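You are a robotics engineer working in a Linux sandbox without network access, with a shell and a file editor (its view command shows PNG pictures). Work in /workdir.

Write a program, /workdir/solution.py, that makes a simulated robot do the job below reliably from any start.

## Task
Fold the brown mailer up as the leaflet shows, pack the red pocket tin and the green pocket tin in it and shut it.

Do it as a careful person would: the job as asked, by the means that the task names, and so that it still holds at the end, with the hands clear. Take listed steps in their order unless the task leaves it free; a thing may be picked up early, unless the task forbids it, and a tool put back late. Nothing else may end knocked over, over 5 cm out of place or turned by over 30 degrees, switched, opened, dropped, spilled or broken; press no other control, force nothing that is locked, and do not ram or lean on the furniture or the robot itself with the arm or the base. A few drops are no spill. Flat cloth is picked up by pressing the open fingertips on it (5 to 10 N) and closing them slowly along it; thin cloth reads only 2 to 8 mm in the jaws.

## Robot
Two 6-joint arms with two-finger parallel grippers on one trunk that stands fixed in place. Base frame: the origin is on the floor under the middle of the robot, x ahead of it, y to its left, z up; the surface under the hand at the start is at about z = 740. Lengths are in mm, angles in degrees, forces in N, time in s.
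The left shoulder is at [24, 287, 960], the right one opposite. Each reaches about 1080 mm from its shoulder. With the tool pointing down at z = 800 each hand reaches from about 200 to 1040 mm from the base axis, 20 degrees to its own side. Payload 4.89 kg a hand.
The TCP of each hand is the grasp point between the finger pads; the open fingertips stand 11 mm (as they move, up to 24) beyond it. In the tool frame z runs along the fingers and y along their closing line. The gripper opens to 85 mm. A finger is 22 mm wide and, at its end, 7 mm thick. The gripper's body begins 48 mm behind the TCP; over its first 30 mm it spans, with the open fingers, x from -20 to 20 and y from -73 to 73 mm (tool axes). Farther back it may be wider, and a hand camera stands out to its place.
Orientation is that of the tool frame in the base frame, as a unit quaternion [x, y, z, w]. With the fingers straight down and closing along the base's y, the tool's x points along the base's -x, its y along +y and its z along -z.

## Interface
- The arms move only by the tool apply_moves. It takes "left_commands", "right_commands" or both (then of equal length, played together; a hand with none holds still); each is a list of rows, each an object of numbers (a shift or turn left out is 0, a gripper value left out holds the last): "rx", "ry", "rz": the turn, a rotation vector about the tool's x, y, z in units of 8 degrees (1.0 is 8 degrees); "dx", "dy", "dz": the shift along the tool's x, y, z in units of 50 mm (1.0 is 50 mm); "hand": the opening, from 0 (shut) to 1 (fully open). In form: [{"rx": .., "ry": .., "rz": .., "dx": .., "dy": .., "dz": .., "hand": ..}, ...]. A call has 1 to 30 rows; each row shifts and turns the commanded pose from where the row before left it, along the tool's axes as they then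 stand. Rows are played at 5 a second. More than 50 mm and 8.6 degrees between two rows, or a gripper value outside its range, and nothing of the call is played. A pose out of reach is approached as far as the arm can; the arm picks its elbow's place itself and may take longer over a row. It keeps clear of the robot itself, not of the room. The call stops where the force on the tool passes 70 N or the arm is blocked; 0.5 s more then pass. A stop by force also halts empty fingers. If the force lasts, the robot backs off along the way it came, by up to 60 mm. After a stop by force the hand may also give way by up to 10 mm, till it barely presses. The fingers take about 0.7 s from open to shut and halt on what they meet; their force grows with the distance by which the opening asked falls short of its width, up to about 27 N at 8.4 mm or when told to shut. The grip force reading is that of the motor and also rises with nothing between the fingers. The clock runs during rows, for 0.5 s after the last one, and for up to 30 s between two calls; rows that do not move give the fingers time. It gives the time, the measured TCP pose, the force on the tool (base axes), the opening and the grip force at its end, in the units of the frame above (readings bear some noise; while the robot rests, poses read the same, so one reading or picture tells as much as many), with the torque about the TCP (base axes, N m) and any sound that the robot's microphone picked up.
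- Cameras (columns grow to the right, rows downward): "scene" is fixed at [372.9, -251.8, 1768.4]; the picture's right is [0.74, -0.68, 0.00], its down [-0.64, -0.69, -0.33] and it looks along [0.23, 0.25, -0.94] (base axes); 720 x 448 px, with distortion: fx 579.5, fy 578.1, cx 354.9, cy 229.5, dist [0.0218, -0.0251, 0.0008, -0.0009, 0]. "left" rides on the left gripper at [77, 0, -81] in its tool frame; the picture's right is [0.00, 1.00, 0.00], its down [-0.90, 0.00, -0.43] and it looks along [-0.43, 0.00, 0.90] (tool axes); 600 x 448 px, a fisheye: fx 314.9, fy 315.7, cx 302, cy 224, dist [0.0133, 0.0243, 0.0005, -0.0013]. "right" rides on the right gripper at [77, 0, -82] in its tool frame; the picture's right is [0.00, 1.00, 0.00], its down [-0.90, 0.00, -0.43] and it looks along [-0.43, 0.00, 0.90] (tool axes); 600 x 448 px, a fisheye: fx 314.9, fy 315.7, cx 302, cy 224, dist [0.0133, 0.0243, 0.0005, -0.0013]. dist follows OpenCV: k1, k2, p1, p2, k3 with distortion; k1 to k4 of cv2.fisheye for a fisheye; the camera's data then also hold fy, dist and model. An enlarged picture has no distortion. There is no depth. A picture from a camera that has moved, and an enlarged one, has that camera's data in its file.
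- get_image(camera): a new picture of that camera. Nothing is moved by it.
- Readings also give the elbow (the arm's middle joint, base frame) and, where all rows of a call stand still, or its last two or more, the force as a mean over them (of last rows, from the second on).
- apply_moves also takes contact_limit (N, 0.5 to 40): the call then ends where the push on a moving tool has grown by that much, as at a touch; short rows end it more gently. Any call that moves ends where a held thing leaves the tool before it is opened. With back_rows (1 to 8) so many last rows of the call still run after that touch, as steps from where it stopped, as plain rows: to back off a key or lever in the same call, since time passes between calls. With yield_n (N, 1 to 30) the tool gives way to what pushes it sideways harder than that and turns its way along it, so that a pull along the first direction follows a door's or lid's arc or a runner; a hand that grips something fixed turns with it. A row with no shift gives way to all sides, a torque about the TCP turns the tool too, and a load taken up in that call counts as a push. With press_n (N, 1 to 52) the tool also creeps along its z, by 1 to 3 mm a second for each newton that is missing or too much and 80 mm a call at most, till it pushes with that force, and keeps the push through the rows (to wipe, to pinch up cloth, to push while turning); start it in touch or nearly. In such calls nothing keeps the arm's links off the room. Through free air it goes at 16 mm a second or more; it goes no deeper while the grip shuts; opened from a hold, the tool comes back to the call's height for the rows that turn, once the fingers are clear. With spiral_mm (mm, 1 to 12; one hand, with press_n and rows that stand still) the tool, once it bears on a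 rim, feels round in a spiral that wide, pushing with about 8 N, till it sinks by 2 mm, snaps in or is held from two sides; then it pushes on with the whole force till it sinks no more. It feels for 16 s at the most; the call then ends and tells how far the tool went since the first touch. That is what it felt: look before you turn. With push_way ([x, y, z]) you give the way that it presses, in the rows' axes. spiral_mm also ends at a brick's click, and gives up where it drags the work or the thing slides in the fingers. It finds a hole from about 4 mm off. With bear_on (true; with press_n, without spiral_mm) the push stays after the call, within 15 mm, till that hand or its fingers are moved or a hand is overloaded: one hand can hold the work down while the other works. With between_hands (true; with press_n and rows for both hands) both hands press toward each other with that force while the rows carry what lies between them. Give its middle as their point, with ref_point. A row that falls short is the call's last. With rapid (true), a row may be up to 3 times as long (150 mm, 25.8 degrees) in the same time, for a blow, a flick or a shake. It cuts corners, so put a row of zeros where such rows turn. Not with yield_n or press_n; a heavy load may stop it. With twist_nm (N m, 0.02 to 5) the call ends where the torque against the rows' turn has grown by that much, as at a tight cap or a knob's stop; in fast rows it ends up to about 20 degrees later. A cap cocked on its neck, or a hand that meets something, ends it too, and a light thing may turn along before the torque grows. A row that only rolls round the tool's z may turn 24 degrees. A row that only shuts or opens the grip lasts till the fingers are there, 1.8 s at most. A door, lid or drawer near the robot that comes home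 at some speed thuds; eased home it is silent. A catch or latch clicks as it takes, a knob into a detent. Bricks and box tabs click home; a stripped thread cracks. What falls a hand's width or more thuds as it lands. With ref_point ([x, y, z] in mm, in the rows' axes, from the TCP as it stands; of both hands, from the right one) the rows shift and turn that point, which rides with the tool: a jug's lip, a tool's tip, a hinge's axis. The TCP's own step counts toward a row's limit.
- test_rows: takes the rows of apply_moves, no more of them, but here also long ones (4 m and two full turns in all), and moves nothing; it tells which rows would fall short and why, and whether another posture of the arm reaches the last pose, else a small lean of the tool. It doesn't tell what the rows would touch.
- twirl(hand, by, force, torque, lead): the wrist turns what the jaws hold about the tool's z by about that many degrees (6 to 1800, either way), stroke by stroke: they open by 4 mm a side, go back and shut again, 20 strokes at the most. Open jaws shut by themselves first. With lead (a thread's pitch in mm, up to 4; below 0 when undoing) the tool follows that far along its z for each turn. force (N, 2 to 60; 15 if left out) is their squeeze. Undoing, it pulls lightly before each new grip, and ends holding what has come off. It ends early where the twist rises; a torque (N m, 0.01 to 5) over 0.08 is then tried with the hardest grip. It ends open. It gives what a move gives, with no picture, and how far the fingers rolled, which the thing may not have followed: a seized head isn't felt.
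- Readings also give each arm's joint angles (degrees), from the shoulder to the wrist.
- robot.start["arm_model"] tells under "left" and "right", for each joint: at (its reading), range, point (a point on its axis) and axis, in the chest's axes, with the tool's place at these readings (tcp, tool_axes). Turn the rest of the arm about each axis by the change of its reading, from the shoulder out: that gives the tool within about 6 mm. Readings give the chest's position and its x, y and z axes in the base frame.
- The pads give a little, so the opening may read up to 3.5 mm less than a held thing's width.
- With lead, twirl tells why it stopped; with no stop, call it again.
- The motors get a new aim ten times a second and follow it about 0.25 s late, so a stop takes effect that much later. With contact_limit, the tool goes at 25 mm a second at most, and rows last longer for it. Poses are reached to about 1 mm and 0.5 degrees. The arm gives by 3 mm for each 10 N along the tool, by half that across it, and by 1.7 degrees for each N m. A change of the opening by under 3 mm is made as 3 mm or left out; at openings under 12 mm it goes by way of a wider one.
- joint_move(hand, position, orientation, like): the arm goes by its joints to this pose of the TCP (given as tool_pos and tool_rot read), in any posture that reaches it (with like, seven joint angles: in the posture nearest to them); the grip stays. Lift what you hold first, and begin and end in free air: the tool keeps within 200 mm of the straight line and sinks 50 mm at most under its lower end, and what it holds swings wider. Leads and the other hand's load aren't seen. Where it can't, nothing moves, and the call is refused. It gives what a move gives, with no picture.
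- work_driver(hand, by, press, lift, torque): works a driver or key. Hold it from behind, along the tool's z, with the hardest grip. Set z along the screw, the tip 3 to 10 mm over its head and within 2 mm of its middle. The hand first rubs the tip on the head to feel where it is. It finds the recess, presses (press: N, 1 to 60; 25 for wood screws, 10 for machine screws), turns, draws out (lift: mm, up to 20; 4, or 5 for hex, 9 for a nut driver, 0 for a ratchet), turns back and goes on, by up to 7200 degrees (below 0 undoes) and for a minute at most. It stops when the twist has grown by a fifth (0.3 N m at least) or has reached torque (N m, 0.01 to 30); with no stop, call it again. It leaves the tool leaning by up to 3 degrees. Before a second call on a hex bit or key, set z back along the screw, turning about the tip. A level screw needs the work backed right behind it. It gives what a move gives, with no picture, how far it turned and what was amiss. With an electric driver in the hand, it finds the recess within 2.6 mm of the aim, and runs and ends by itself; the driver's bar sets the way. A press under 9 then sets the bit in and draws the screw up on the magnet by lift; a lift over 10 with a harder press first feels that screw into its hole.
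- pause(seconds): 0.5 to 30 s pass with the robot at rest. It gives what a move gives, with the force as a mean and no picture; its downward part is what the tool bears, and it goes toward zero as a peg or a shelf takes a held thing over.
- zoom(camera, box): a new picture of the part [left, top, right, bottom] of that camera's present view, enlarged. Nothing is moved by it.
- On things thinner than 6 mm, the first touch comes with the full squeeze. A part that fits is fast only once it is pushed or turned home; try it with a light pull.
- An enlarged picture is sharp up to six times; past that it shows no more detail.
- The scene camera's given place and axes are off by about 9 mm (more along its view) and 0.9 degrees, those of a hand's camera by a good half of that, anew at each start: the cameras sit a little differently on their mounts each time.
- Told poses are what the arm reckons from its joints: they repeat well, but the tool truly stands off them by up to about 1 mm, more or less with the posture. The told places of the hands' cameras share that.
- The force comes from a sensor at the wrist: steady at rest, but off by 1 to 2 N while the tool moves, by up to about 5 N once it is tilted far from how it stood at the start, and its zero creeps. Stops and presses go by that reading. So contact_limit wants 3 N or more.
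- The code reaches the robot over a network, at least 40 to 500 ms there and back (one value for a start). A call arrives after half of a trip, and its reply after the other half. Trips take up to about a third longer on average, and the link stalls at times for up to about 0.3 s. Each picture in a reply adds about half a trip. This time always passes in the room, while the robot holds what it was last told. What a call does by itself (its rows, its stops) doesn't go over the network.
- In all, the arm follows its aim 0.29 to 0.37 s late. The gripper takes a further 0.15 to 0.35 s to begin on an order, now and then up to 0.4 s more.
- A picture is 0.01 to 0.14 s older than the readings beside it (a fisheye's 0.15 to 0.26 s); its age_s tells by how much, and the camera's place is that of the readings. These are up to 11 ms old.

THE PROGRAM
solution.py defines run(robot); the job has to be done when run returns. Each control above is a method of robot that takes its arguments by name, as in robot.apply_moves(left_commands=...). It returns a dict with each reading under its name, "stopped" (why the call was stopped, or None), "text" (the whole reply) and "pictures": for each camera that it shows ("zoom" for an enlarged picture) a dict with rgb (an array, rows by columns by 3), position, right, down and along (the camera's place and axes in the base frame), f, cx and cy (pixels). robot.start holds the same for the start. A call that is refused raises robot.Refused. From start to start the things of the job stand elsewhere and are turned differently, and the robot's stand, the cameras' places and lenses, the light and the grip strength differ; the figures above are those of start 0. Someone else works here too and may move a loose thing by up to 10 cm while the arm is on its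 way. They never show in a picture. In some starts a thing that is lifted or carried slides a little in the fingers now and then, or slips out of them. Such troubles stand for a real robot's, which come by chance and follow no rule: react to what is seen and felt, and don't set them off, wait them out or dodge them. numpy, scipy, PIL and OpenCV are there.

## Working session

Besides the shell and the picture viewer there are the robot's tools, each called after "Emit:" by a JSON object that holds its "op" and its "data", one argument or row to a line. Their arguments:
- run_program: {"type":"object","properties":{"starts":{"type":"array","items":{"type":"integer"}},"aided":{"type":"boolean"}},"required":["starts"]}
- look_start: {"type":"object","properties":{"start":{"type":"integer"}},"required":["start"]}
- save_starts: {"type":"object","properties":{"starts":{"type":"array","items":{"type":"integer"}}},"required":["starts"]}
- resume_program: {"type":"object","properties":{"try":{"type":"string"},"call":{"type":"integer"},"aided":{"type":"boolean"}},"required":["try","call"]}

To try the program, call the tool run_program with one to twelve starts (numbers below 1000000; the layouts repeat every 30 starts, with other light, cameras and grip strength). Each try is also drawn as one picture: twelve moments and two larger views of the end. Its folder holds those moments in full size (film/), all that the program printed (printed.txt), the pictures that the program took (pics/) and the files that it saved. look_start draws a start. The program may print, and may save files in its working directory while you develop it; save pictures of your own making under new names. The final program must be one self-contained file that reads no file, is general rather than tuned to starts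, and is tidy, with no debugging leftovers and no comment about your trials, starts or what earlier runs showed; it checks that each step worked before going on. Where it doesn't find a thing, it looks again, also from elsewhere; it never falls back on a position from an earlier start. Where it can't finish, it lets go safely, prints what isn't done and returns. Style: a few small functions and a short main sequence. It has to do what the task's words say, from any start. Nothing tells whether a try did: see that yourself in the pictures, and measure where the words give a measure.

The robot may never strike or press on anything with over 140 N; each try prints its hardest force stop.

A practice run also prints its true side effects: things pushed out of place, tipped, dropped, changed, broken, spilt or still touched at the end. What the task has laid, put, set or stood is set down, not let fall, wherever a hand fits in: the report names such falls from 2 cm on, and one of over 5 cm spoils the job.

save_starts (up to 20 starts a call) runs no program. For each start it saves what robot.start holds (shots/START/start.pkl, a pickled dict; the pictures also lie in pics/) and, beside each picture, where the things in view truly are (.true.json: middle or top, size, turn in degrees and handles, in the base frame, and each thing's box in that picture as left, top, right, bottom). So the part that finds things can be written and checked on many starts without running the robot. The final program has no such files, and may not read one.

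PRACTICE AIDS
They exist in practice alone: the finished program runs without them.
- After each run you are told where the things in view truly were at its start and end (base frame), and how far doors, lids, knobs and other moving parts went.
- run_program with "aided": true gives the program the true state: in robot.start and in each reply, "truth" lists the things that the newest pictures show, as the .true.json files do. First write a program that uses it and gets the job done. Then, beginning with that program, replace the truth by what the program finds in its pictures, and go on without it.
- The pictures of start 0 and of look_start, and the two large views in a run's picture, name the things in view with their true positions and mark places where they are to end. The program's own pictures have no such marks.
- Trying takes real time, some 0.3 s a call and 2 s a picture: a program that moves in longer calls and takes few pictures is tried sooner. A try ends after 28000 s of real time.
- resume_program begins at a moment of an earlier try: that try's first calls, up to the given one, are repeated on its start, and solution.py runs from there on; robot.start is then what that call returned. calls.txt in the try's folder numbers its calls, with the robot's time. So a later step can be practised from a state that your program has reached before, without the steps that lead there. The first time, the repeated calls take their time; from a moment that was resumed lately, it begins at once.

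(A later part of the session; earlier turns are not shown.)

```bash
cd /workdir; cat > tmp/stats.py <<'E'
import json,pickle,numpy as np
for s in range(30):
    T={}
    for c in ['scene','left','right']:
        for t in json.load(open(f'shots/{s}/pics/000_{c}.true.json'))['things']: T[t['name']]=t
    m=T.get('brown mailer')
    g=lambda n:(T[n]['centre'],T[n]['size']) if n in T else None
    print(s,m['centre'],m['size'],m['yaw'],T.get('brown mailer inside',{}).get('size'),g('red pocket tin'),g('green pocket tin'),[n for n in T if 'brown' not in n and 'tin' not in n])
    if s==0: N=set()
    N|=set(T)
print(N)
E
python3 tmp/stats.py
cat > solution.py <<'E'
import numpy as np
from PIL import Image
def run(robot):
    for i,b in enumerate([[30,20,330,220],[40,50,160,130],[120,20,240,100],[200,0,320,80],[80,100,200,180],[160,70,280,150],[210,40,330,120],[100,140,220,220],[190,90,310,170],[190,170,410,370],[190,170,310,280],[290,170,410,280],[220,260,380,370]]):
        r=robot.zoom(camera='scene',box=b)
        print(r['text'][:200], {k:(v if k!='rgb' else v.shape) for k,v in r['pictures']['zoom'].items()})
E
```

```text
0 [563.0, -28.0, 741.0] [176.0, 103.0, 3.0] -121.0 [132.0, 76.0] ([542.0, 268.0, 749.0], [54.0, 54.0, 18.0]) ([707.0, -410.0, 749.0], [54.0, 54.0, 18.0]) []
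1 [568.0, 43.0, 741.0] [176.0, 103.0, 3.0] -101.0 [132.0, 76.0] ([762.0, 253.0, 749.0], [54.0, 54.0, 18.0]) ([574.0, -253.0, 749.0], [54.0, 54.0, 18.0]) []
2 [725.0, -104.0, 741.0] [176.0, 103.0, 3.0] 61.0 [132.0, 76.0] ([692.0, 136.0, 749.0], [54.0, 54.0, 18.0]) ([680.0, -421.0, 749.0], [54.0, 54.0, 18.0]) []
3 [686.0, 27.0, 741.0] [176.0, 103.0, 3.0] 116.0 [132.0, 76.0] ([665.0, 370.0, 749.0], [54.0, 54.0, 18.0]) ([809.0, -196.0, 749.0], [54.0, 54.0, 18.0]) []
4 [749.0, 41.0, 741.0] [176.0, 103.0, 3.0] 101.0 [132.0, 76.0] ([852.0, 238.0, 749.0], [54.0, 54.0, 18.0]) ([766.0, -309.0, 749.0], [54.0, 54.0, 18.0]) []
5 [747.0, -26.0, 741.0] [176.0, 103.0, 3.0] 119.0 [132.0, 76.0] ([805.0, 266.0, 749.0], [54.0, 54.0, 18.0]) ([733.0, -279.0, 749.0], [54.0, 54.0, 18.0]) []
6 [704.0, 28.0, 741.0] [176.0, 103.0, 3.0] 89.0 [132.0, 76.0] ([789.0, 329.0, 749.0], [54.0, 54.0, 18.0]) ([983.0, -216.0, 749.0], [54.0, 54.0, 18.0]) []
7 [584.0, 15.0, 741.0] [176.0, 103.0, 3.0] -82.0 [132.0, 76.0] ([674.0, 319.0, 749.0], [54.0, 54.0, 18.0]) ([747.0, -148.0, 749.0], [54.0, 54.0, 18.0]) []
8 [554.0, 1.0, 741.0] [176.0, 103.0, 3.0] -127.0 [132.0, 76.0] ([744.0, 230.0, 749.0], [54.0, 54.0, 18.0]) ([615.0, -408.0, 749.0], [54.0, 54.0, 18.0]) []
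9 [554.0, -14.0, 741.0] [176.0, 103.0, 3.0] -87.0 [132.0, 76.0] ([617.0, 267.0, 749.0], [54.0, 54.0, 18.0]) ([742.0, -205.0, 749.0], [54.0, 54.0, 18.0]) []
10 [623.0, -65.0, 741.0] [176.0, 103.0, 3.0] -105.0 [132.0, 76.0] ([699.0, 201.0, 749.0], [54.0, 54.0, 18.0]) ([781.0, -359.0, 749.0], [54.0, 54.0, 18.0]) []
11 [531.0, 48.0, 741.0] [176.0, 103.0, 3.0] -98.0 [132.0, 76.0] ([692.0, 295.0, 749.0], [54.0, 54.0, 18.0]) ([702.0, -192.0, 749.0], [54.0, 54.0, 18.0]) []
12 [553.0, -131.0, 741.0] [176.0, 103.0, 3.0] -104.0 [132.0, 76.0] ([658.0, 168.0, 749.0], [54.0, 54.0, 18.0]) ([614.0, -376.0, 749.0], [54.0, 54.0, 18.0]) []
13 [537.0, -117.0, 741.0] [176.0, 103.0, 3.0] -126.0 [132.0, 76.0] ([698.0, 253.0, 749.0], [54.0, 54.0, 18.0]) ([581.0, -511.0, 749.0], [54.0, 54.0, 18.0]) []
14 [748.0, 12.0, 741.0] [176.0, 103.0, 3.0] 77.0 [132.0, 76.0] ([766.0, 469.0, 749.0], [54.0, 54.0, 18.0]) ([652.0, -271.0, 749.0], [54.0, 54.0, 18.0]) []
15 [697.0, 13.0, 741.0] [176.0, 103.0, 3.0] 23.0 [132.0, 76.0] ([777.0, 303.0, 749.0], [54.0, 54.0, 18.0]) ([768.0, -293.0, 749.0], [54.0, 54.0, 18.0]) []
16 [523.0, -44.0, 741.0] [176.0, 103.0, 3.0] -71.0 [132.0, 76.0] ([668.0, 372.0, 749.0], [54.0, 54.0, 18.0]) ([814.0, -105.0, 749.0], [54.0, 54.0, 18.0]) []
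17 [700.0, -68.0, 741.0] [176.0, 103.0, 3.0] 2.0 [132.0, 76.0] ([781.0, 328.0, 749.0], [54.0, 54.0, 18.0]) ([704.0, -285.0, 749.0], [54.0, 54.0, 18.0]) []
18 [709.0, -62.0, 741.0] [176.0, 103.0, 3.0] 171.0 [132.0, 76.0] ([818.0, 203.0, 749.0], [54.0, 54.0, 18.0]) ([853.0, -332.0, 749.0], [54.0, 54.0, 18.0]) []
19 [550.0, 48.0, 741.0] [176.0, 103.0, 3.0] -127.0 [132.0, 76.0] ([643.0, 329.0, 749.0], [54.0, 54.0, 18.0]) ([797.0, -195.0, 749.0], [54.0, 54.0, 18.0]) ['leaflet']
20 [518.0, 72.0, 741.0] [176.0, 103.0, 3.0] -110.0 [132.0, 76.0] ([706.0, 302.0, 749.0], [54.0, 54.0, 18.0]) ([598.0, -289.0, 749.0], [54.0, 54.0, 18.0]) ['leaflet']
21 [691.0, 45.0, 741.0] [176.0, 103.0, 3.0] -125.0 [132.0, 76.0] ([887.0, 328.0, 749.0], [54.0, 54.0, 18.0]) ([864.0, -286.0, 749.0], [54.0, 54.0, 18.0]) []
22 [694.0, 51.0, 741.0] [176.0, 103.0, 3.0] -153.0 [132.0, 76.0] ([756.0, 318.0, 749.0], [54.0, 54.0, 18.0]) ([665.0, -464.0, 749.0], [54.0, 54.0, 18.0]) []
23 [754.0, 91.0, 741.0] [176.0, 103.0, 3.0] -64.0 [132.0, 76.0] ([821.0, 391.0, 749.0], [54.0, 54.0, 18.0]) ([865.0, -353.0, 749.0], [54.0, 54.0, 18.0]) []
24 [600.0, 51.0, 741.0] [176.0, 103.0, 3.0] -64.0 [132.0, 76.0] ([615.0, 317.0, 749.0], [54.0, 54.0, 18.0]) ([684.0, -269.0, 749.0], [54.0, 54.0, 18.0]) []
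25 [716.0, 23.0, 741.0] [176.0, 103.0, 3.0] -172.0 [132.0, 76.0] ([612.0, 357.0, 749.0], [54.0, 54.0, 18.0]) ([963.0, -282.0, 749.0], [54.0, 54.0, 18.0]) []
26 [737.0, -63.0, 741.0] [176.0, 103.0, 3.0] 27.0 [132.0, 76.0] ([907.0, 304.0, 749.0], [54.0, 54.0, 18.0]) ([876.0, -253.0, 749.0], [54.0, 54.0, 18.0]) []
27 [645.0, -117.0, 741.0] [176.0, 103.0, 3.0] -94.0 [132.0, 76.0] ([658.0, 174.0, 749.0], [54.0, 54.0, 18.0]) ([745.0, -329.0, 749.0], [54.0, 54.0, 18.0]) []
28 [605.0, 73.0, 741.0] [176.0, 103.0, 3.0] -76.0 [132.0, 76.0] ([875.0, 404.0, 749.0], [54.0, 54.0, 18.0]) ([836.0, -212.0, 749.0], [54.0, 54.0, 18.0]) []
29 [613.0, -26.0, 741.0] [176.0, 103.0, 3.0] 146.0 [132.0, 76.0] ([527.0, 215.0, 749.0], [54.0, 54.0, 18.0]) ([608.0, -448.0, 749.0], [54.0, 54.0, 18.0]) []
{'brown mailer', 'brown mailer left wall top', 'brown mailer right front ear', 'brown mailer tuck flap', 'brown mailer left front ear', 'red pocket tin', 'brown mailer inside', 'leaflet', 'brown mailer left back ear', 'brown mailer front wall', 'brown mailer right inner wall', 'brown mailer right lid wing', 'brown mailer right back ear', 'brown mailer right wall top', 'green pocket tin', 'brown mailer back wall', 'brown mailer left lid wing', 'brown mailer left outer wall', 'brown mailer lid', 'brown mailer right outer wall', 'brown mailer left inner wall'}
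```

Emit:
{"op": "run_program", "data": {
  "starts": [2],
  "aided": true
}}

```text
start 2: the program ran to its end; ended at 4 s after 13 calls; force stops 0; side effects: none; picture: runs/003_start2/film.png
truly, at the start (base frame, mm): brown mailer middle [725.0, -104.0, 741.0], turned 61.0 degrees; red pocket tin middle [692.0, 136.0, 749.0], turned -175.0 degrees; brown mailer inside top [722.0, -102.0, 743.0], turned 61.0 degrees; green pocket tin middle [680.0, -421.0, 749.0], turned 67.0 degrees; brown mailer right lid wing middle [630.0, 64.0, 741.0], turned to 0.0 degrees (shut 90.0, open 0.0); brown mailer left inner wall middle [633.0, -269.0, 741.0], turned to -0.0 degrees (shut 90.0, open 0.0); brown mailer right back ear middle [706.0, 30.0, 741.0], turned to 0.0 degrees (shut 90.0, open 0.0); brown mailer left wall top middle [650.0, -239.0, 741.0], turned to -0.0 degrees (shut 90.0, open 0.0); brown mailer tuck flap middle [513.0, 14.0, 741.0], turned to -0.0 degrees (shut 90.0, open 0.0); brown mailer lid middle [581.0, -24.0, 741.0], turned to -0.0 degrees (shut 90.0, open 0.0); brown mailer left outer wall middle [667.0, -208.0, 741.0], turned to -0.0 degrees (shut 90.0, open 0.0); brown mailer back wall middle [652.0, -63.0, 741.0], turned to -0.0 degrees (shut 90.0, open 0.0); brown mailer left back ear middle [602.0, -158.0, 741.0], turned to 0.0 degrees (shut 90.0, open 0.0); brown mailer right wall top middle [800.0, 32.0, 741.0], turned to -0.0 degrees (shut 90.0, open 0.0); brown mailer right outer wall middle [783.0, 1.0, 741.0], turned to -0.0 degrees (shut 90.0, open 0.0); brown mailer right inner wall middle [817.0, 61.0, 741.0], turned to -0.0 degrees (shut 90.0, open 0.0)
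truly, at the end (base frame, mm): brown mailer middle [725.0, -104.0, 741.0], turned 61.0 degrees; red pocket tin middle [692.0, 136.0, 749.0], turned -175.0 degrees; brown mailer inside top [722.0, -102.0, 743.0], turned 61.0 degrees; green pocket tin middle [680.0, -421.0, 749.0], turned 67.0 degrees; brown mailer right lid wing middle [630.0, 64.0, 741.0], turned to 0.0 degrees (shut 90.0, open 0.0); brown mailer left inner wall middle [633.0, -269.0, 741.0], turned to -0.0 degrees (shut 90.0, open 0.0); brown mailer right back ear middle [706.0, 30.0, 741.0], turned to 0.0 degrees (shut 90.0, open 0.0); brown mailer left wall top middle [650.0, -239.0, 741.0], turned to -0.0 degrees (shut 90.0, open 0.0); brown mailer tuck flap middle [513.0, 14.0, 741.0], turned to -0.0 degrees (shut 90.0, open 0.0); brown mailer lid middle [581.0, -24.0, 741.0], turned to -0.0 degrees (shut 90.0, open 0.0); brown mailer left outer wall middle [667.0, -208.0, 741.0], turned to -0.0 degrees (shut 90.0, open 0.0); brown mailer back wall middle [652.0, -63.0, 741.0], turned to -0.0 degrees (shut 90.0, open 0.0); brown mailer left back ear middle [602.0, -158.0, 741.0], turned to 0.0 degrees (shut 90.0, open 0.0); brown mailer right wall top middle [800.0, 32.0, 741.0], turned to -0.0 degrees (shut 90.0, open 0.0); brown mailer right outer wall middle [783.0, 1.0, 741.0], turned to -0.0 degrees (shut 90.0, open 0.0); brown mailer right inner wall middle [817.0, 61.0, 741.0], turned to -0.0 degrees (shut 90.0, open 0.0)
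truly, parts that move: brown mailer right lid wing turns from 90 (shut) to 0 (open) degrees: 0 at the start, 0 to 0 on the way, 0 at the end; brown mailer left inner wall turns from 90 (shut) to 0 (open) degrees: -0 at the start, -0 to -0 on the way, -0 at the end; brown mailer right back ear turns from 90 (shut) to 0 (open) degrees: 0 at the start, 0 to 0 on the way, 0 at the end; brown mailer left wall top turns from 90 (shut) to 0 (open) degrees: -0 at the start, -0 to -0 on the way, -0 at the end; brown mailer tuck flap turns from 90 (shut) to 0 (open) degrees: -0 at the start, -0 to -0 on the way, -0 at the end; brown mailer lid turns from 90 (shut) to 0 (open) degrees: -0 at the start, -0 to -0 on the way, -0 at the end; brown mailer left outer wall turns from 90 (shut) to 0 (open) degrees: -0 at the start, -0 to -0 on the way, -0 at the end; brown mailer back wall turns from 90 (shut) to 0 (open) degrees: -0 at the start, -0 to -0 on the way, -0 at the end
 2522.0, 'cx': 1563.3, 'cy': 728.6, 'age_s': 0.05, 'rgb': (450, 720, 3)}
5.62 times; it has an f, cx and cy of its own {'position': array([ 409.4,  -18.8, 1691.4]), 'right': array([-0.5738, -0.819 ,  0.    ]), 'down': array([-0.781 ,  0.5472, -0.301 ]), 'along': array([ 0.2465, -0.1727, -0.9536]), 'f': 2516.8, 'cx': 1114.5, 'cy': 896.2, 'age_s': 0.039, 'rgb': (450, 720, 3)}
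5.62 times; it has an f, cx and cy of its own {'position': array([ 409.4,  -18.8, 1691.4]), 'right': array([-0.5738, -0.819 ,  0.    ]), 'down': array([-0.781 ,  0.5472, -0.301 ]), 'along': array([ 0.2465, -0.1727, -0.9536]), 'f': 2516.8, 'cx': 835.1, 'cy': 1064.8, 'age_s': 0.042, 'rgb': (450, 720, 3)}
5.62 times; it has an f, cx and cy of its own {'position': array([ 409.4,  -18.8, 1691.4]), 'right': array([-0.5738, -0.819 ,  0.    ]), 'down': array([-0.781 ,  0.5472, -0.301 ]), 'along': array([ 0.2465, -0.1727, -0.9536]), 'f': 2519.4, 'cx': 1450.6, 'cy': 503.5, 'age_s': 0.042, 'rgb': (450, 720, 3)}
5.62 times; it has an f, cx and cy of its own {'position': array([ 409.4,  -18.8, 1691.4]), 'right': array([-0.5738, -0.819 ,  0.    ]), 'down': array([-0.781 ,  0.5472, -0.301 ]), 'along': array([ 0.2465, -0.1727, -0.9536]), 'f': 2516.8, 'cx': 947.3, 'cy': 784.3, 'age_s': 0.044, 'rgb': (450, 720, 3)}
2.25 times; it has an f, cx and cy of its own {'position': array([ 409.4,  -18.8, 1691.4]), 'right': array([-0.5738, -0.819 ,  0.    ]), 'down': array([-0.781 ,  0.5472, -0.301 ]), 'along': array([ 0.2465, -0.1727, -0.9536]), 'f': 1007.6, 'cx': 482.7, 'cy': 134.0, 'age_s': 0.027, 'rgb': (450, 720, 3)}
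4.08 times; it has an f, cx and cy of its own {'position': array([ 409.4,  -18.8, 1691.4]), 'right': array([-0.5738, -0.819 ,  0.    ]), 'down': array([-0.781 ,  0.5472, -0.301 ]), 'along': array([ 0.2465, -0.1727, -0.9536]), 'f': 1829.4, 'cx': 787.1, 'cy': 243.4, 'age_s': 0.04, 'rgb': (450, 720, 3)}
4.08 times; it has an f, cx and cy of its own {'position': array([ 409.4,  -18.8, 1691.4]), 'right': array([-0.5738, -0.819 ,  0.    ]), 'down': array([-0.781 ,  0.5472, -0.301 ]), 'along': array([ 0.2465, -0.1727, -0.9536]), 'f': 1829.4, 'cx': 379.8, 'cy': 243.4, 'age_s': 0.047, 'rgb': (450, 720, 3)}
4.09 times; it has an f, cx and cy of its own {'position': array([ 409.4,  -18.8, 1691.4]), 'right': array([-0.5738, -0.819 ,  0.    ]), 'down': array([-0.781 ,  0.5472, -0.301 ]), 'along': array([ 0.2465, -0.1727, -0.9536]), 'f': 1832.1, 'cx': 583.5, 'cy': -124.6, 'age_s': 0.026, 'rgb': (450, 720, 3)}
```

```bash
cd /workdir; ls -R runs/003_start2 | head -70; cat runs/003_start2/calls.txt; python3 -c "
from PIL import Image
import glob
f=sorted(glob.glob('runs/003_start2/pics/*zoom*.png'))
print(f)
W=Image.new('RGB',(720*3,450*3))
for i in range(9): W.paste(Image.open(f[i]),(720*(i%3),450*(i//3)))
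W.save('tmp/m0.png')
W=Image.new('RGB',(720*2,450*2))
for i in range(4): W.paste(Image.open(f[9+i]),(720*(i%2),450*(i//2)))
W.save('tmp/m1.png')
"; grep -h -o '{"name": "leaflet[^}]*}' shots/*/pics/*.true.json
```

```text
runs/003_start2:
calls.txt
film
film.png
pics
printed.txt
solution.py

runs/003_start2/film:
00_0s.png
01_0s.png
02_0s.png
03_0s.png
04_0s.png
05_0s.png
06_4s.png
07_4s.png
08_4s.png
09_4s.png
10_4s.png
11_4s.png

runs/003_start2/pics:
000_left.json
000_left.png
000_right.json
000_right.png
000_scene.json
000_scene.png
001_zoom.json
001_zoom.png
002_zoom.json
002_zoom.png
003_zoom.json
003_zoom.png
004_zoom.json
004_zoom.png
005_zoom.json
005_zoom.png
006_zoom.json
006_zoom.png
007_zoom.json
007_zoom.png
008_zoom.json
008_zoom.png
009_zoom.json
009_zoom.png
010_zoom.json
010_zoom.png
011_zoom.json
011_zoom.png
012_zoom.json
012_zoom.png
013_zoom.json
013_zoom.png
1 0.1 s zoom
2 0.4 s zoom
3 0.7 s zoom
4 0.9 s zoom
5 1.2 s zoom
6 1.4 s zoom
7 1.7 s zoom
8 2.2 s zoom
9 2.5 s zoom
10 2.7 s zoom
11 3.0 s zoom
12 3.3 s zoom
13 3.5 s zoom
['runs/003_start2/pics/001_zoom.png', 'runs/003_start2/pics/002_zoom.png', 'runs/003_start2/pics/003_zoom.png', 'runs/003_start2/pics/004_zoom.png', 'runs/003_start2/pics/005_zoom.png', 'runs/003_start2/pics/006_zoom.png', 'runs/003_start2/pics/007_zoom.png', 'runs/003_start2/pics/008_zoom.png', 'runs/003_start2/pics/009_zoom.png', 'runs/003_start2/pics/010_zoom.png', 'runs/003_start2/pics/011_zoom.png', 'runs/003_start2/pics/012_zoom.png', 'runs/003_start2/pics/013_zoom.png']
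{"name": "leaflet", "centre": [987.0, -34.0, 873.0], "size": [420.0, 193.0, 265.0], "yaw": -91.0, "tilt": 0, "foot_top_z": [740.0, 1005.0], "box": [-73, 274, 203, 534]}
{"name": "leaflet", "centre": [987.0, -34.0, 873.0], "size": [420.0, 193.0, 265.0], "yaw": -91.0, "tilt": 0, "foot_top_z": [740.0, 1005.0], "box": [321, 258, 661, 527]}
{"name": "leaflet", "centre": [987.0, -34.0, 873.0], "size": [420.0, 193.0, 265.0], "yaw": -91.0, "tilt": 0, "foot_top_z": [740.0, 1005.0], "box": [346, -3, 617, 158]}
{"name": "leaflet", "centre": [899.0, 195.0, 873.0], "size": [420.0, 193.0, 265.0], "yaw": -79.0, "tilt": 0, "foot_top_z": [740.0, 1005.0], "box": [126, 230, 436, 454]}
{"name": "leaflet", "centre": [899.0, 195.0, 873.0], "size": [420.0, 193.0, 265.0], "yaw": -79.0, "tilt": 0, "foot_top_z": [740.0, 1005.0], "box": [421, 217, 679, 453]}
{"name": "leaflet", "centre": [899.0, 195.0, 873.0], "size": [420.0, 193.0, 265.0], "yaw": -79.0, "tilt": 0, "foot_top_z": [740.0, 1005.0], "box": [260, 0, 461, 143]}
```

View /workdir/tmp/m0.png

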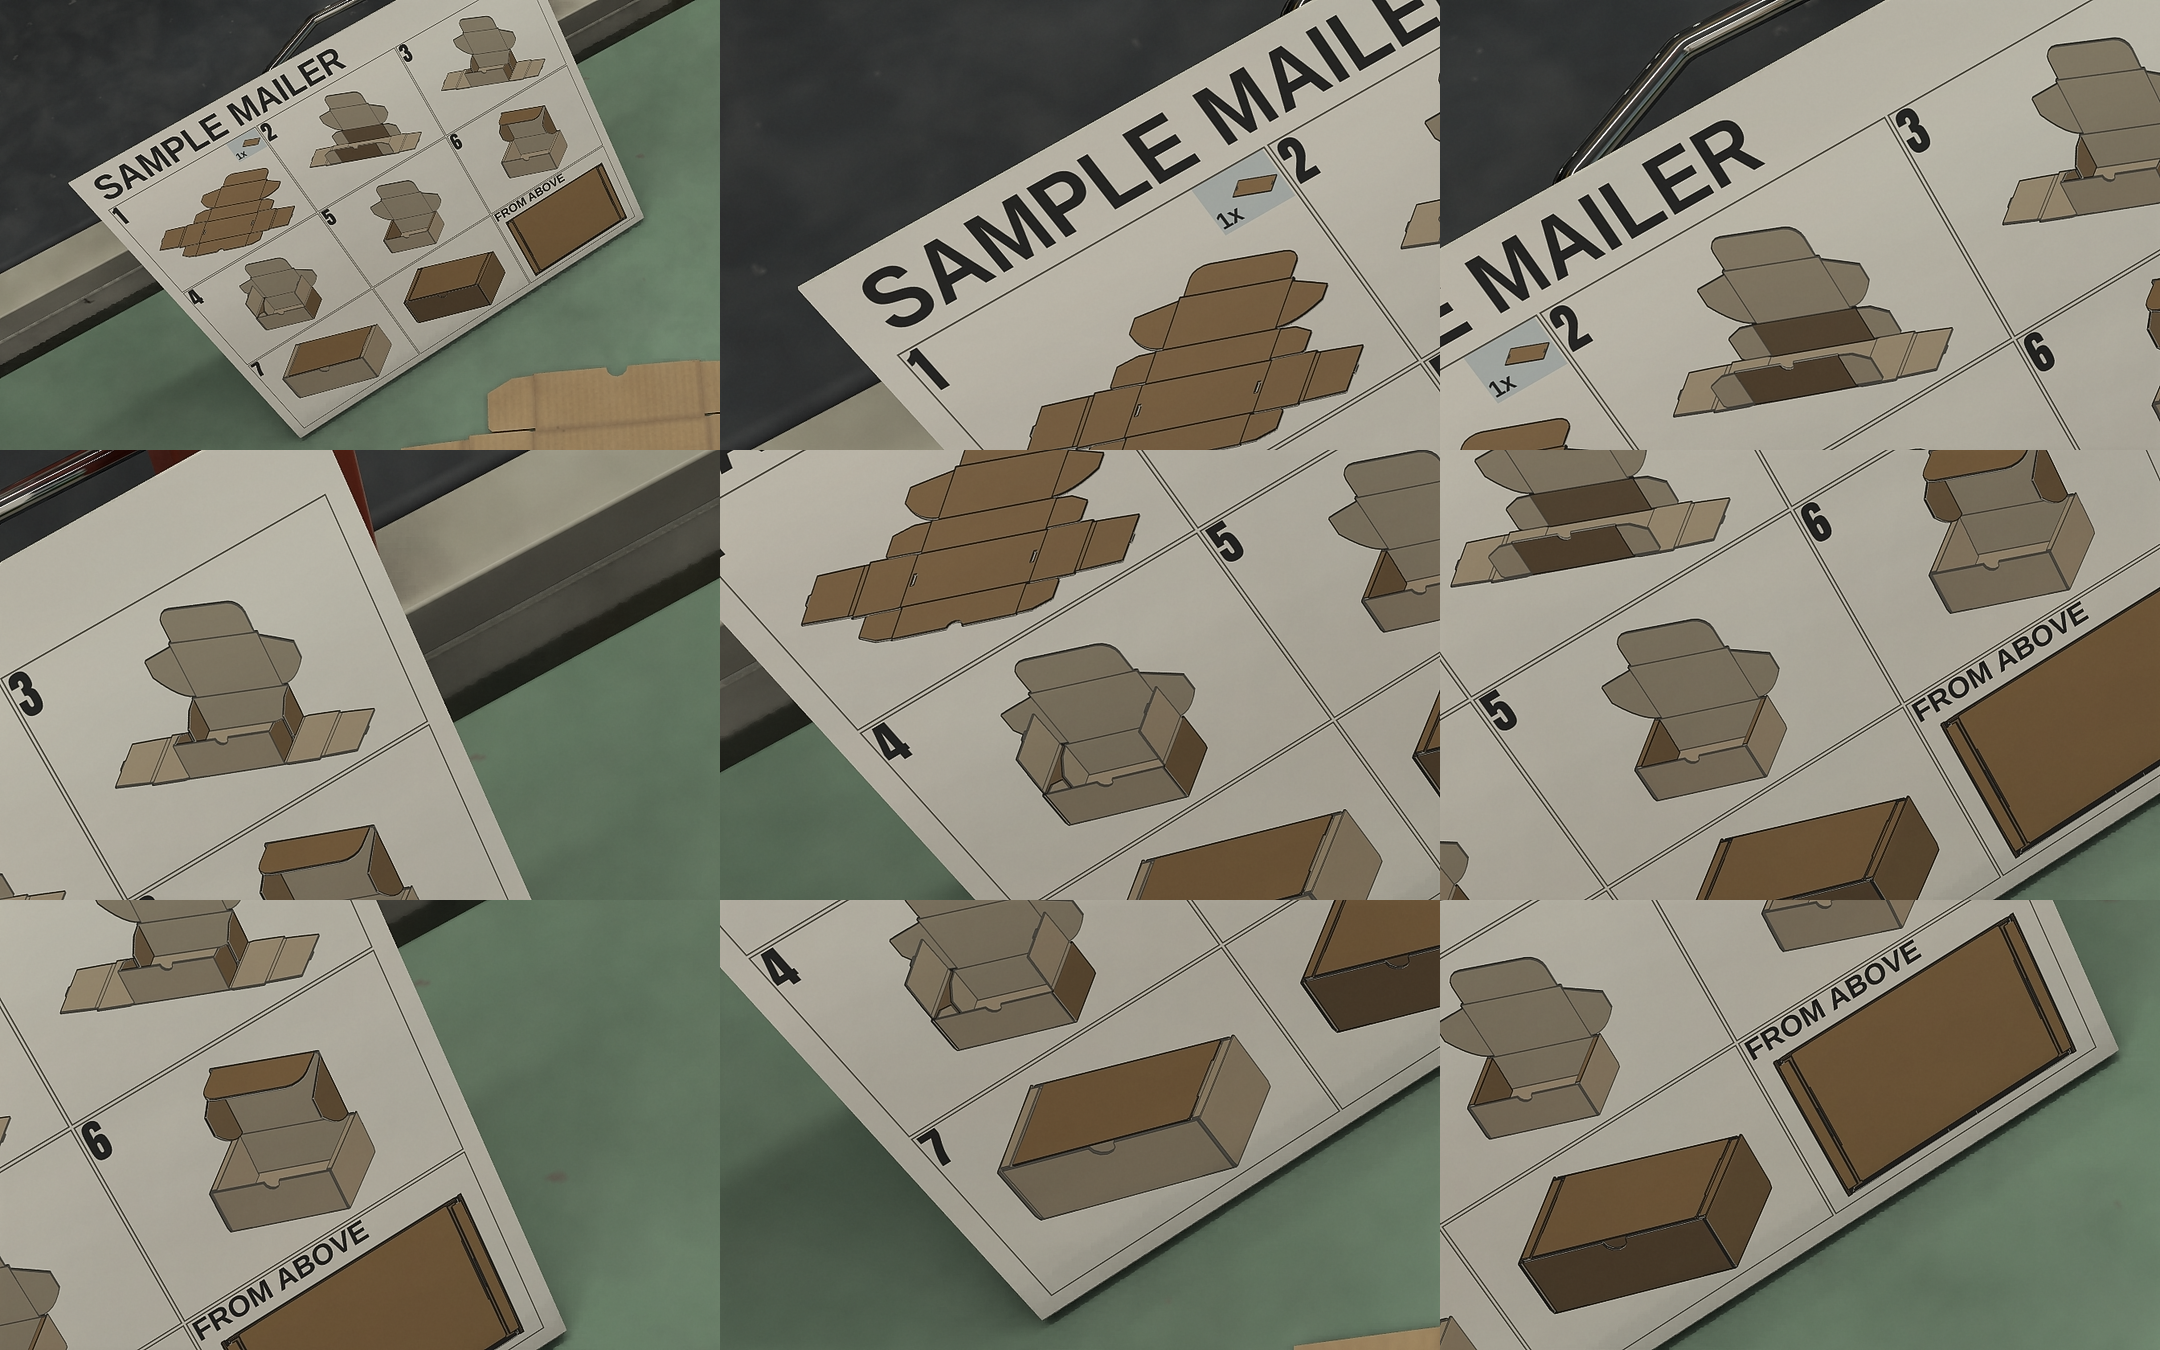

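View /workdir/tmp/m1.png

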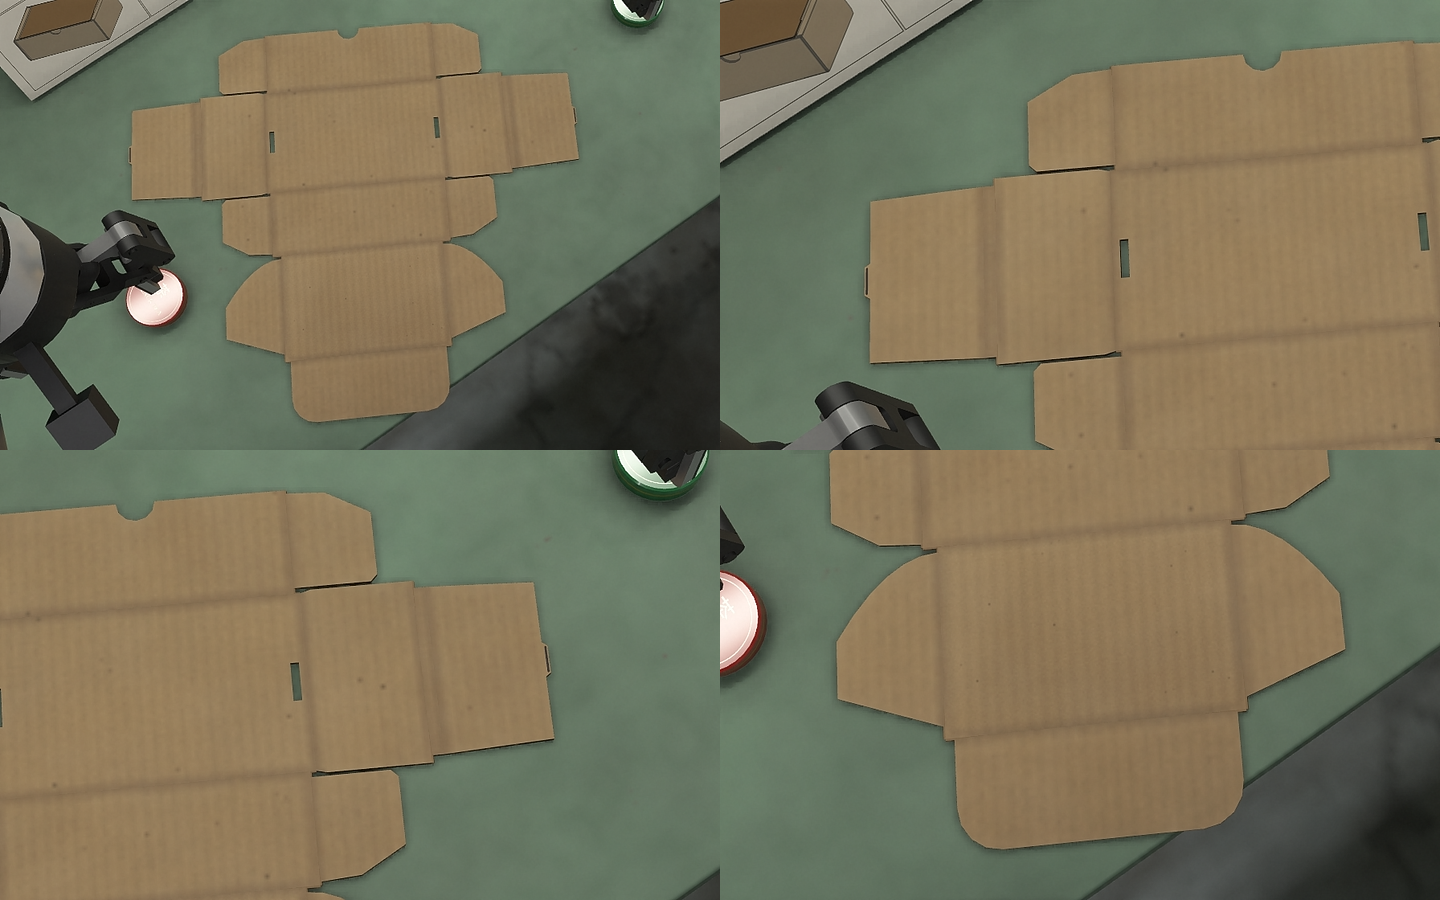

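```bash
cd /workdir; cat > tmp/geo.py <<'E'
import json,numpy as np,collections
A=collections.defaultdict(list)
for s in range(30):
    T={}
    for c in ['scene','left','right']:
        for t in json.load(open(f'shots/{s}/pics/000_{c}.true.json'))['things']: T[t['name']]=t
    m=T['brown mailer']; c=np.array(m['centre']); a=np.radians(m['yaw'])
    # refine yaw
    R=np.array([[np.cos(a),np.sin(a),0],[-np.sin(a),np.cos(a),0],[0,0,1]])
    for n,t in T.items():
        if 'brown mailer ' in n:
            for k in ['centre','pivot','top']:
                if k in t: A[n,k].append(R@(np.array(t[k])-c))
            if 'handles' in t: A[n,'h'].append(R@(np.array(t['handles'][0])-c))
            if 'axis' in t: A[n,'ax'].append(R@(np.array(t['axis'])))
for k in sorted(A): print(k[0][13:],k[1],len(A[k]),np.round(np.mean(A[k],0),1))
E
python3 tmp/geo.py
```

```text
back wall ax 24 [1. 0. 0.]
back wall centre 24 [ 0.1 83.2  0. ]
back wall pivot 24 [ 0.1 51.5  0. ]
front wall ax 21 [-1. -0.  0.]
front wall centre 21 [ -0.  -82.8   0. ]
front wall pivot 21 [  0.1 -51.5   0. ]
inside top 30 [0.1 3.9 2. ]
left back ear ax 25 [0. 1. 0.]
left back ear centre 25 [-107.4   81.6    0. ]
left back ear h 25 [-124.3   77.9    0. ]
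left back ear pivot 25 [-84.8  83.8   0. ]
left front ear ax 23 [-0.  1.  0.]
left front ear centre 23 [-107.6  -81.6    0. ]
left front ear h 23 [-124.2  -77.7    0. ]
left front ear pivot 23 [-84.8 -83.8   0. ]
left inner wall ax 25 [0. 1. 0.]
left inner wall centre 25 [-188.8    0.3    0. ]
left inner wall h 25 [-2.122e+02  1.000e-01  0.000e+00]
left inner wall pivot 25 [-1.582e+02  1.000e-01  0.000e+00]
left lid wing ax 16 [-0.  1.  0.]
left lid wing centre 16 [-100.   164.3    0. ]
left lid wing h 16 [-122.8  174.1    0. ]
left lid wing pivot 16 [-77.  162.8   0. ]
left outer wall ax 25 [0. 1. 0.]
left outer wall centre 25 [-120.    0.    0.]
left outer wall pivot 25 [-88.3   0.    0. ]
left wall top ax 25 [0. 1. 0.]
left wall top centre 25 [-1.549e+02  1.000e-01  0.000e+00]
left wall top pivot 25 [-1.512e+02  1.000e-01  0.000e+00]
lid ax 19 [1. 0. 0.]
lid centre 19 [ -0.  164.3   0. ]
lid pivot 19 [  0.  114.3   0. ]
right back ear ax 26 [ 0. -1.  0.]
right back ear centre 26 [107.6  81.5   0. ]
right back ear h 26 [124.5  77.5   0. ]
right back ear pivot 26 [85.  83.7  0. ]
right front ear ax 17 [ 0. -1.  0.]
right front ear centre 17 [107.6 -81.7   0. ]
right front ear h 17 [124.5 -77.8   0. ]
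right front ear pivot 17 [ 85.  -83.7   0. ]
right inner wall ax 20 [-0. -1.  0.]
right inner wall centre 20 [189.   -0.2   0. ]
right inner wall h 20 [ 2.122e+02 -2.000e-01  0.000e+00]
right inner wall pivot 20 [158.2   0.    0. ]
right lid wing ax 24 [ 0. -1.  0.]
right lid wing centre 24 [100.2 164.3   0. ]
right lid wing h 24 [123.2 173.9   0. ]
right lid wing pivot 24 [ 77.1 162.8   0. ]
right outer wall ax 20 [-0. -1.  0.]
right outer wall centre 20 [ 1.2e+02 -1.0e-01  0.0e+00]
right outer wall pivot 20 [88.4 -0.2  0. ]
right wall top ax 21 [-0. -1.  0.]
right wall top centre 21 [155.  -0.   0.]
right wall top pivot 21 [151.4  -0.    0. ]
tuck flap ax 13 [1. 0. 0.]
tuck flap centre 13 [-1.000e-01  2.422e+02  0.000e+00]
tuck flap h 13 [  0.  262.3   0. ]
tuck flap pivot 13 [-1.00e-01  2.14e+02  0.00e+00]
```

Emit:
{"op": "look_start", "data": {
  "start": 9
}}

```text
time_s: 0.0
left_tool_pos: [673.6, 287.5, 1023.9]
left_tool_rot: [0.0, 1.0, 0.0, 0.0]
left_contact_force: [0.0, 0.0, 0.0]
left_moment: [0.0, 0.0, 0.0]
left_grip_width: 85.3
left_grip_force: 0.1
left_joint angles: [-0.1, 18.3, 0.0, 86.1, 104.4, 90.0, -0.2]
left_elbow: [194.0, 413.0, 1364.0]
right_tool_pos: [518.5, -213.1, 1048.6]
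right_tool_rot: [0.0, 1.0, 0.0, 0.0]
right_contact_force: [0.0, 0.0, 0.0]
right_moment: [0.0, 0.0, 0.0]
right_grip_width: 85.3
right_grip_force: 0.0
right_joint angles: [8.9, 0.6, 0.0, 103.3, 103.9, 90.0, 8.9]
right_elbow: [63.0, -412.0, 1385.1]
chest position: [-0.0, -0.0, 959.8]
chest axes: [[1.0, -0.0002, 0.0], [0.0002, 1.0, 0.0], [0.0, 0.0, 1.0]]
pictures: runs/004_start9/pics/000_scene.png, runs/004_start9/pics/000_right.png, runs/004_start9/pics/000_left.png
```

```bash
cd /workdir; python3 -c "
import importlib
for m in ['mujoco','matplotlib','numba','sklearn','cv2','scipy','pybullet','shapely']:
    try: print(m, importlib.import_module(m).__version__)
    except Exception as e: print(m,'no')
"; which gcc g++ cc
mkdir -p dev; cat > dev/lib.py <<'E'
import numpy as np, cv2
from scipy.spatial.transform import Rotation as Rot
np.set_printoptions(precision=1, suppress=True, linewidth=200)
A = lambda *x: np.array(x, float)
def unit(v):
    v = np.asarray(v, float); return v / np.linalg.norm(v)
def rot(axis, deg):
    return Rot.from_rotvec(unit(axis) * np.radians(deg)).as_matrix()
def frame(z, x):
    z = unit(z); x = unit(np.asarray(x, float) - z * np.dot(x, z)); return np.column_stack([x, np.cross(z, x), z])
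R0 = frame([0, 0, -1], [-1, 0, 0])
class Rig:
    def __init__(s, robot):
        s.robot = robot; s.last = robot.start; s.truth = {}; s.note(robot.start); s.sync()
    def note(s, r):
        for t in r.get('truth') or []:
            s.truth[t['name'].replace('brown mailer ', '')] = dict(t, at=r.get('time_s'))
        if 'left_tool_pos' in r: s.last = r
        return r
    def pose(s, h):
        return A(*s.last[h + '_tool_pos']), Rot.from_quat(s.last[h + '_tool_rot']).as_matrix()
    def sync(s):
        s.cmd = {h: s.pose(h) for h in ('left', 'right')}
    def force(s, h): return A(*s.last[h + '_contact_force'])
    def play(s, paths, **kw):
        n = max(len(p) for p in paths.values())
        for k in range(0, n, 30):
            args = {}
            for h, path in paths.items():
                p, R = s.cmd[h]; rows = []
                for i in range(k, min(n, k + 30)):
                    q, Q, g = path[min(i, len(path) - 1)]
                    d = R.T @ (q - p) / 50; r = np.degrees(Rot.from_matrix(R.T @ Q).as_rotvec()) / 8
                    row = dict(zip(('dx', 'dy', 'dz', 'rx', 'ry', 'rz'), map(float, [*d, *r])))
                    if g is not None: row['hand'] = float(np.clip(g / 85, 0, 1))
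                    rows.append(row); p, R = q, Q
                args[h + '_commands'] = rows; s.cmd[h] = (p, R)
            r = s.note(s.robot.apply_moves(**args, **kw))
            if r['stopped']:
                print('STOP', r['stopped'])
                for h in paths: s.cmd[h] = s.pose(h)
                break
        return r
    def line(s, h, ways, step=40, turn=7.5):
        p, R = s.cmd[h]; out = []
        for w in ways:
            q, Q, g = (list(w) + [None, None])[:3]
            q = p if q is None else np.asarray(q, float); Q = R if Q is None else Q
            rv = Rot.from_matrix(R.T @ Q).as_rotvec()
            n = int(max(1, np.ceil(np.linalg.norm(q - p) / step), np.ceil(np.degrees(np.linalg.norm(rv)) / turn)))
            out += [(p + (q - p) * i / n, R @ Rot.from_rotvec(rv * i / n).as_matrix(), g) for i in range(1, n + 1)]
            p, R = q, Q
        return out
    def go(s, left=None, right=None, step=40, turn=7.5, **kw):
        return s.play({h: s.line(h, w, step, turn) for h, w in (('left', left), ('right', right)) if w}, **kw)
    def show(s, h, tag=''):
        p, R = s.pose(h)
        print(tag, h, 'pos', p, 'err', p - s.cmd[h][0], 'ang %.1f' % np.degrees(Rot.from_matrix(R.T @ s.cmd[h][1]).magnitude()), 'F', s.force(h), 'w', s.last[h + '_grip_width'])
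    def angles(s, *names):
        t = max(v['at'] or 0 for v in s.truth.values())
        print('   ', {n: v['now'] for n, v in s.truth.items() if 'now' in v and (v['at'] or 0) >= t - 0.01 and (n in names or abs(v['now']) > 1)}, s.truth['brown mailer']['centre'], s.truth['brown mailer']['yaw'], s.truth['brown mailer']['tilt'])
    def box(s):
        t = s.truth['brown mailer']; B = rot([0, 0, 1], t['yaw']); c = A(t['centre'][0], t['centre'][1], 740)
        return c, B
E
cat > dev/b.sh <<'E'
#!/bin/bash
cd /workdir; cat dev/lib.py - > solution.py; python3 -m py_compile solution.py
E
chmod +x dev/b.sh
dev/b.sh <<'E'
def run(robot):
    g = Rig(robot)
    cam = robot.start['pictures']['scene']
    print(cam['position'], cam['along'])
    P = cam['position'] + cam['along'] * 600
    R = frame([1,0,0],[0,0,1])
    r = g.go(right=[(A(600,-50,1100), R)], left=[(A(600,400,1050),None)])
    print(r['text']); print(r.keys(), r['pictures'].keys())
    g.show('right')
    def z():
        d = g.pose('right')[0] - A(40,0,0) - cam['position']
        x = cam['f']*d@cam['right']/(d@cam['along'])+cam['cx']; y = cam['f']*d@cam['down']/(d@cam['along'])+cam['cy']
        r = robot.zoom(camera='scene', box=[int(x-90),int(y-85),int(x+90),int(y+85)])
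    # tool axes square to the camera
    a = cam['along']
    R = frame(-cam['down'], a)
    g.go(right=[(P, R)]); g.show('right'); z()
    g.go(right=[(P, R, 0)]); g.show('right'); z()
    g.go(right=[(P, R, 40)]); g.show('right'); z()
    R = frame(-cam['down'], cam['right'])
    g.go(right=[(P, R, 0)]); g.show('right'); z()
E
```

```text
mujoco 3.10.0
matplotlib no
numba no
sklearn no
cv2 4.12.0
scipy 1.16.1
pybullet no
shapely nowhich: no gcc in (/usr/local/sbin:/usr/local/bin:/usr/sbin:/usr/bin:/sbin:/bin)
which: no g++ in (/usr/local/sbin:/usr/local/bin:/usr/sbin:/usr/bin:/sbin:/bin)
which: no cc in (/usr/local/sbin:/usr/local/bin:/usr/sbin:/usr/bin:/sbin:/bin)
```

Emit:
{"op": "run_program", "data": {
  "starts": [9]
}}

```text
start 9: the program ran to its end; ended at 19 s after 9 calls; force stops 0; side effects: none; picture: runs/005_start9/film.png
truly, at the start (base frame, mm): brown mailer middle [554.0, -14.0, 741.0], turned -87.0 degrees; red pocket tin middle [617.0, 267.0, 749.0], turned 150.0 degrees; brown mailer inside top [558.0, -14.0, 743.0], turned -87.0 degrees; green pocket tin middle [742.0, -205.0, 749.0], turned -35.0 degrees; brown mailer right inner wall middle [562.0, -203.0, 741.0], turned to -0.0 degrees (shut 90.0, open 0.0); brown mailer right wall top middle [561.0, -169.0, 741.0], turned to -0.0 degrees (shut 90.0, open 0.0); brown mailer right outer wall middle [559.0, -134.0, 741.0], turned to -0.0 degrees (shut 90.0, open 0.0); brown mailer right front ear middle [477.0, -125.0, 741.0], turned to -0.0 degrees (shut 90.0, open 0.0); brown mailer left inner wall middle [546.0, 174.0, 741.0], turned to -0.0 degrees (shut 90.0, open 0.0); brown mailer left wall top middle [547.0, 140.0, 741.0], turned to -0.0 degrees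 (shut 90.0, open 0.0); brown mailer left back ear middle [631.0, 97.0, 741.0], turned to 0.0 degrees (shut 90.0, open 0.0); brown mailer right back ear middle [640.0, -118.0, 741.0], turned to 0.0 degrees (shut 90.0, open 0.0); brown mailer left lid wing middle [714.0, 93.0, 741.0], turned to 0.0 degrees (shut 90.0, open 0.0); brown mailer left outer wall middle [549.0, 106.0, 741.0], turned to -0.0 degrees (shut 90.0, open 0.0); brown mailer front wall middle [472.0, -18.0, 741.0], turned to -0.0 degrees (shut 90.0, open 0.0); brown mailer right lid wing middle [723.0, -107.0, 741.0], turned to 0.0 degrees (shut 90.0, open 0.0)
truly, at the end (base frame, mm): brown mailer middle [554.0, -14.0, 741.0], turned -87.0 degrees; red pocket tin middle [617.0, 267.0, 749.0], turned 150.0 degrees; brown mailer inside top [558.0, -14.0, 743.0], turned -87.0 degrees; green pocket tin middle [742.0, -205.0, 749.0], turned -35.0 degrees; brown mailer left inner wall middle [546.0, 174.0, 741.0], turned to -0.0 degrees (shut 90.0, open 0.0); brown mailer right outer wall middle [559.0, -134.0, 741.0], turned to -0.0 degrees (shut 90.0, open 0.0); brown mailer right back ear middle [640.0, -118.0, 741.0], turned to 0.0 degrees (shut 90.0, open 0.0); brown mailer right wall top middle [561.0, -169.0, 741.0], turned to -0.0 degrees (shut 90.0, open 0.0); brown mailer left wall top middle [547.0, 140.0, 741.0], turned to -0.0 degrees (shut 90.0, open 0.0); brown mailer right front ear middle [477.0, -125.0, 741.0], turned to -0.0 degrees (shut 90.0, open 0.0); brown mailer back wall middle [637.0, -11.0, 741.0], turned to -0.0 degrees (shut 90.0, open 0.0); brown mailer right inner wall middle [562.0, -203.0, 741.0], turned to -0.0 degrees (shut 90.0, open 0.0); brown mailer front wall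 middle [472.0, -18.0, 741.0], turned to -0.0 degrees (shut 90.0, open 0.0); brown mailer right lid wing middle [723.0, -107.0, 741.0], turned to 0.0 degrees (shut 90.0, open 0.0); brown mailer lid middle [719.0, -7.0, 741.0], turned to -0.0 degrees (shut 90.0, open 0.0); brown mailer left outer wall middle [549.0, 106.0, 741.0], turned to -0.0 degrees (shut 90.0, open 0.0)
truly, parts that move: brown mailer right inner wall turns from 90 (shut) to 0 (open) degrees: -0 at the start, -0 to -0 on the way, -0 at the end; brown mailer right wall top turns from 90 (shut) to 0 (open) degrees: -0 at the start, -0 to -0 on the way, -0 at the end; brown mailer right outer wall turns from 90 (shut) to 0 (open) degrees: -0 at the start, -0 to -0 on the way, -0 at the end; brown mailer right front ear turns from 90 (shut) to 0 (open) degrees: -0 at the start, -0 to -0 on the way, -0 at the end; brown mailer left inner wall turns from 90 (shut) to 0 (open) degrees: -0 at the start, -0 to -0 on the way, -0 at the end; brown mailer left wall top turns from 90 (shut) to 0 (open) degrees: -0 at the start, -0 to -0 on the way, -0 at the end; brown mailer left back ear turns from 90 (shut) to 0 (open) degrees: 0 at the start, 0 to 0 on the way, 0 at the end; brown mailer right back ear turns from 90 (shut) to 0 (open) degrees: 0 at the start, 0 to 0 on the way, 0 at the end
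[ 446.3   44.4 1739.9] [ 0.2 -0.  -1. ]
time_s: 4.1
left_tool_pos: [599.5, 399.7, 1049.8]
left_tool_rot: [0.0, 1.0, 0.0, 0.0]
left_contact_force: [-0.3, 1.2, 0.9]
left_moment: [-0.16, -0.02, 0.02]
left_grip_width: 85.3
left_grip_force: 0.0
left_joint angles: [-12.2, 5.6, 0.0, 97.8, 103.4, 90.0, -12.2]
left_elbow: [101.9, 421.9, 1383.0]
right_tool_pos: [569.9, -111.2, 1080.4]
right_tool_rot: [0.586, -0.557, 0.588, -0.001]
right_contact_force: [1.2, -2.0, -1.6]
right_moment: [-0.07, -0.14, 0.05]
right_grip_width: 85.3
right_grip_force: 0.0
right_joint angles: [40.4, 21.1, 0.0, 105.3, 144.9, 161.0, -65.7]
right_elbow: [171.9, -314.9, 1356.1]
right hand out of reach, approached as far as the arm can: row 16 (row 16: the arm would meet the robot's body; short by 8.0 mm and 7.0 degrees)
left joints allow a turn about the tool's z of: [160.0, -180.0]
right joints allow a turn about the tool's z of: [90.0, 0.0]
chest position: [-0.0, -0.0, 959.8]
chest axes: [[1.0, 0.0, 0.0], [0.0, 1.0, 0.0], [0.0, 0.0, 1.0]]
dict_keys(['stopped', 'text', 'time_s', 'left_tool_pos', 'left_tool_rot', 'left_contact_force', 'left_moment', 'left_grip_width', 'left_grip_force', 'left_joint angles', 'left_elbow', 'right_tool_pos', 'right_tool_rot', 'right_contact_force', 'right_moment', 'right_grip_width', 'right_grip_force', 'right_joint angles', 'right_elbow', 'right hand out of reach, approached as far as the arm can', "left joints allow a turn about the tool's z of", "right joints allow a turn about the tool's z of", 'chest position', 'chest axes', 'pictures']) dict_keys([])
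 right pos [ 569.9 -111.2 1080.4] err [-30.1 -61.2 -19.6] ang 67.7 F [ 1.2 -2.  -1.6] w 85.3
 right pos [ 571.9  -90.1 1135.7] err [  29.9 -130.2  -11.9] ang 65.2 F [ 1.3 -2.4 -1.8] w 85.3
 right pos [ 571.8  -90.1 1135.7] err [  29.8 -130.2  -11.9] ang 65.2 F [ 1.4 -2.2 -2. ] w 0.0
 right pos [ 571.8  -90.1 1135.7] err [  29.8 -130.2  -11.9] ang 65.2 F [ 1.3 -2.2 -2. ] w 40.0
 right pos [ 571.7  -90.2 1135.8] err [  29.7 -130.3  -11.8] ang 65.2 F [ 1.2 -2.1 -1.8] w 0.0
```

```bash
cd /workdir; cat > dev/mont.py <<'E'
import sys,glob
from PIL import Image
def mont(files,cols,out,scale=1):
    ims=[Image.open(f).convert('RGB') for f in files]
    w=int(max(i.width for i in ims)*scale);h=int(max(i.height for i in ims)*scale)
    W=Image.new('RGB',(w*cols,h*((len(ims)+cols-1)//cols)))
    for k,i in enumerate(ims): W.paste(i.resize((int(i.width*scale),int(i.height*scale)),Image.LANCZOS),(w*(k%cols),h*(k//cols)))
    W.save(out)
if __name__=='__main__':
    mont(sys.argv[3:],int(sys.argv[1]),'/workdir/tmp/m.png',float(sys.argv[2]))
E
python3 dev/mont.py 2 1 runs/005_start9/pics/*zoom.png; MUJOCO_GL=osmesa python3 -c "
import mujoco
m=mujoco.MjModel.from_xml_string('<mujoco><worldbody><geom size=\"1\"/></worldbody></mujoco>')
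r=mujoco.Renderer(m); print('ok')" 2>&1 | tail -1;  MUJOCO_GL=egl python3 -c "
import mujoco
m=mujoco.MjModel.from_xml_string('<mujoco><worldbody><geom size=\"1\"/></worldbody></mujoco>')
r=mujoco.Renderer(m); print('ok')" 2>&1 | tail -1
```

```text
AttributeError: 'NoneType' object has no attribute 'glGetError'
AttributeError: 'NoneType' object has no attribute 'eglQueryString'
```

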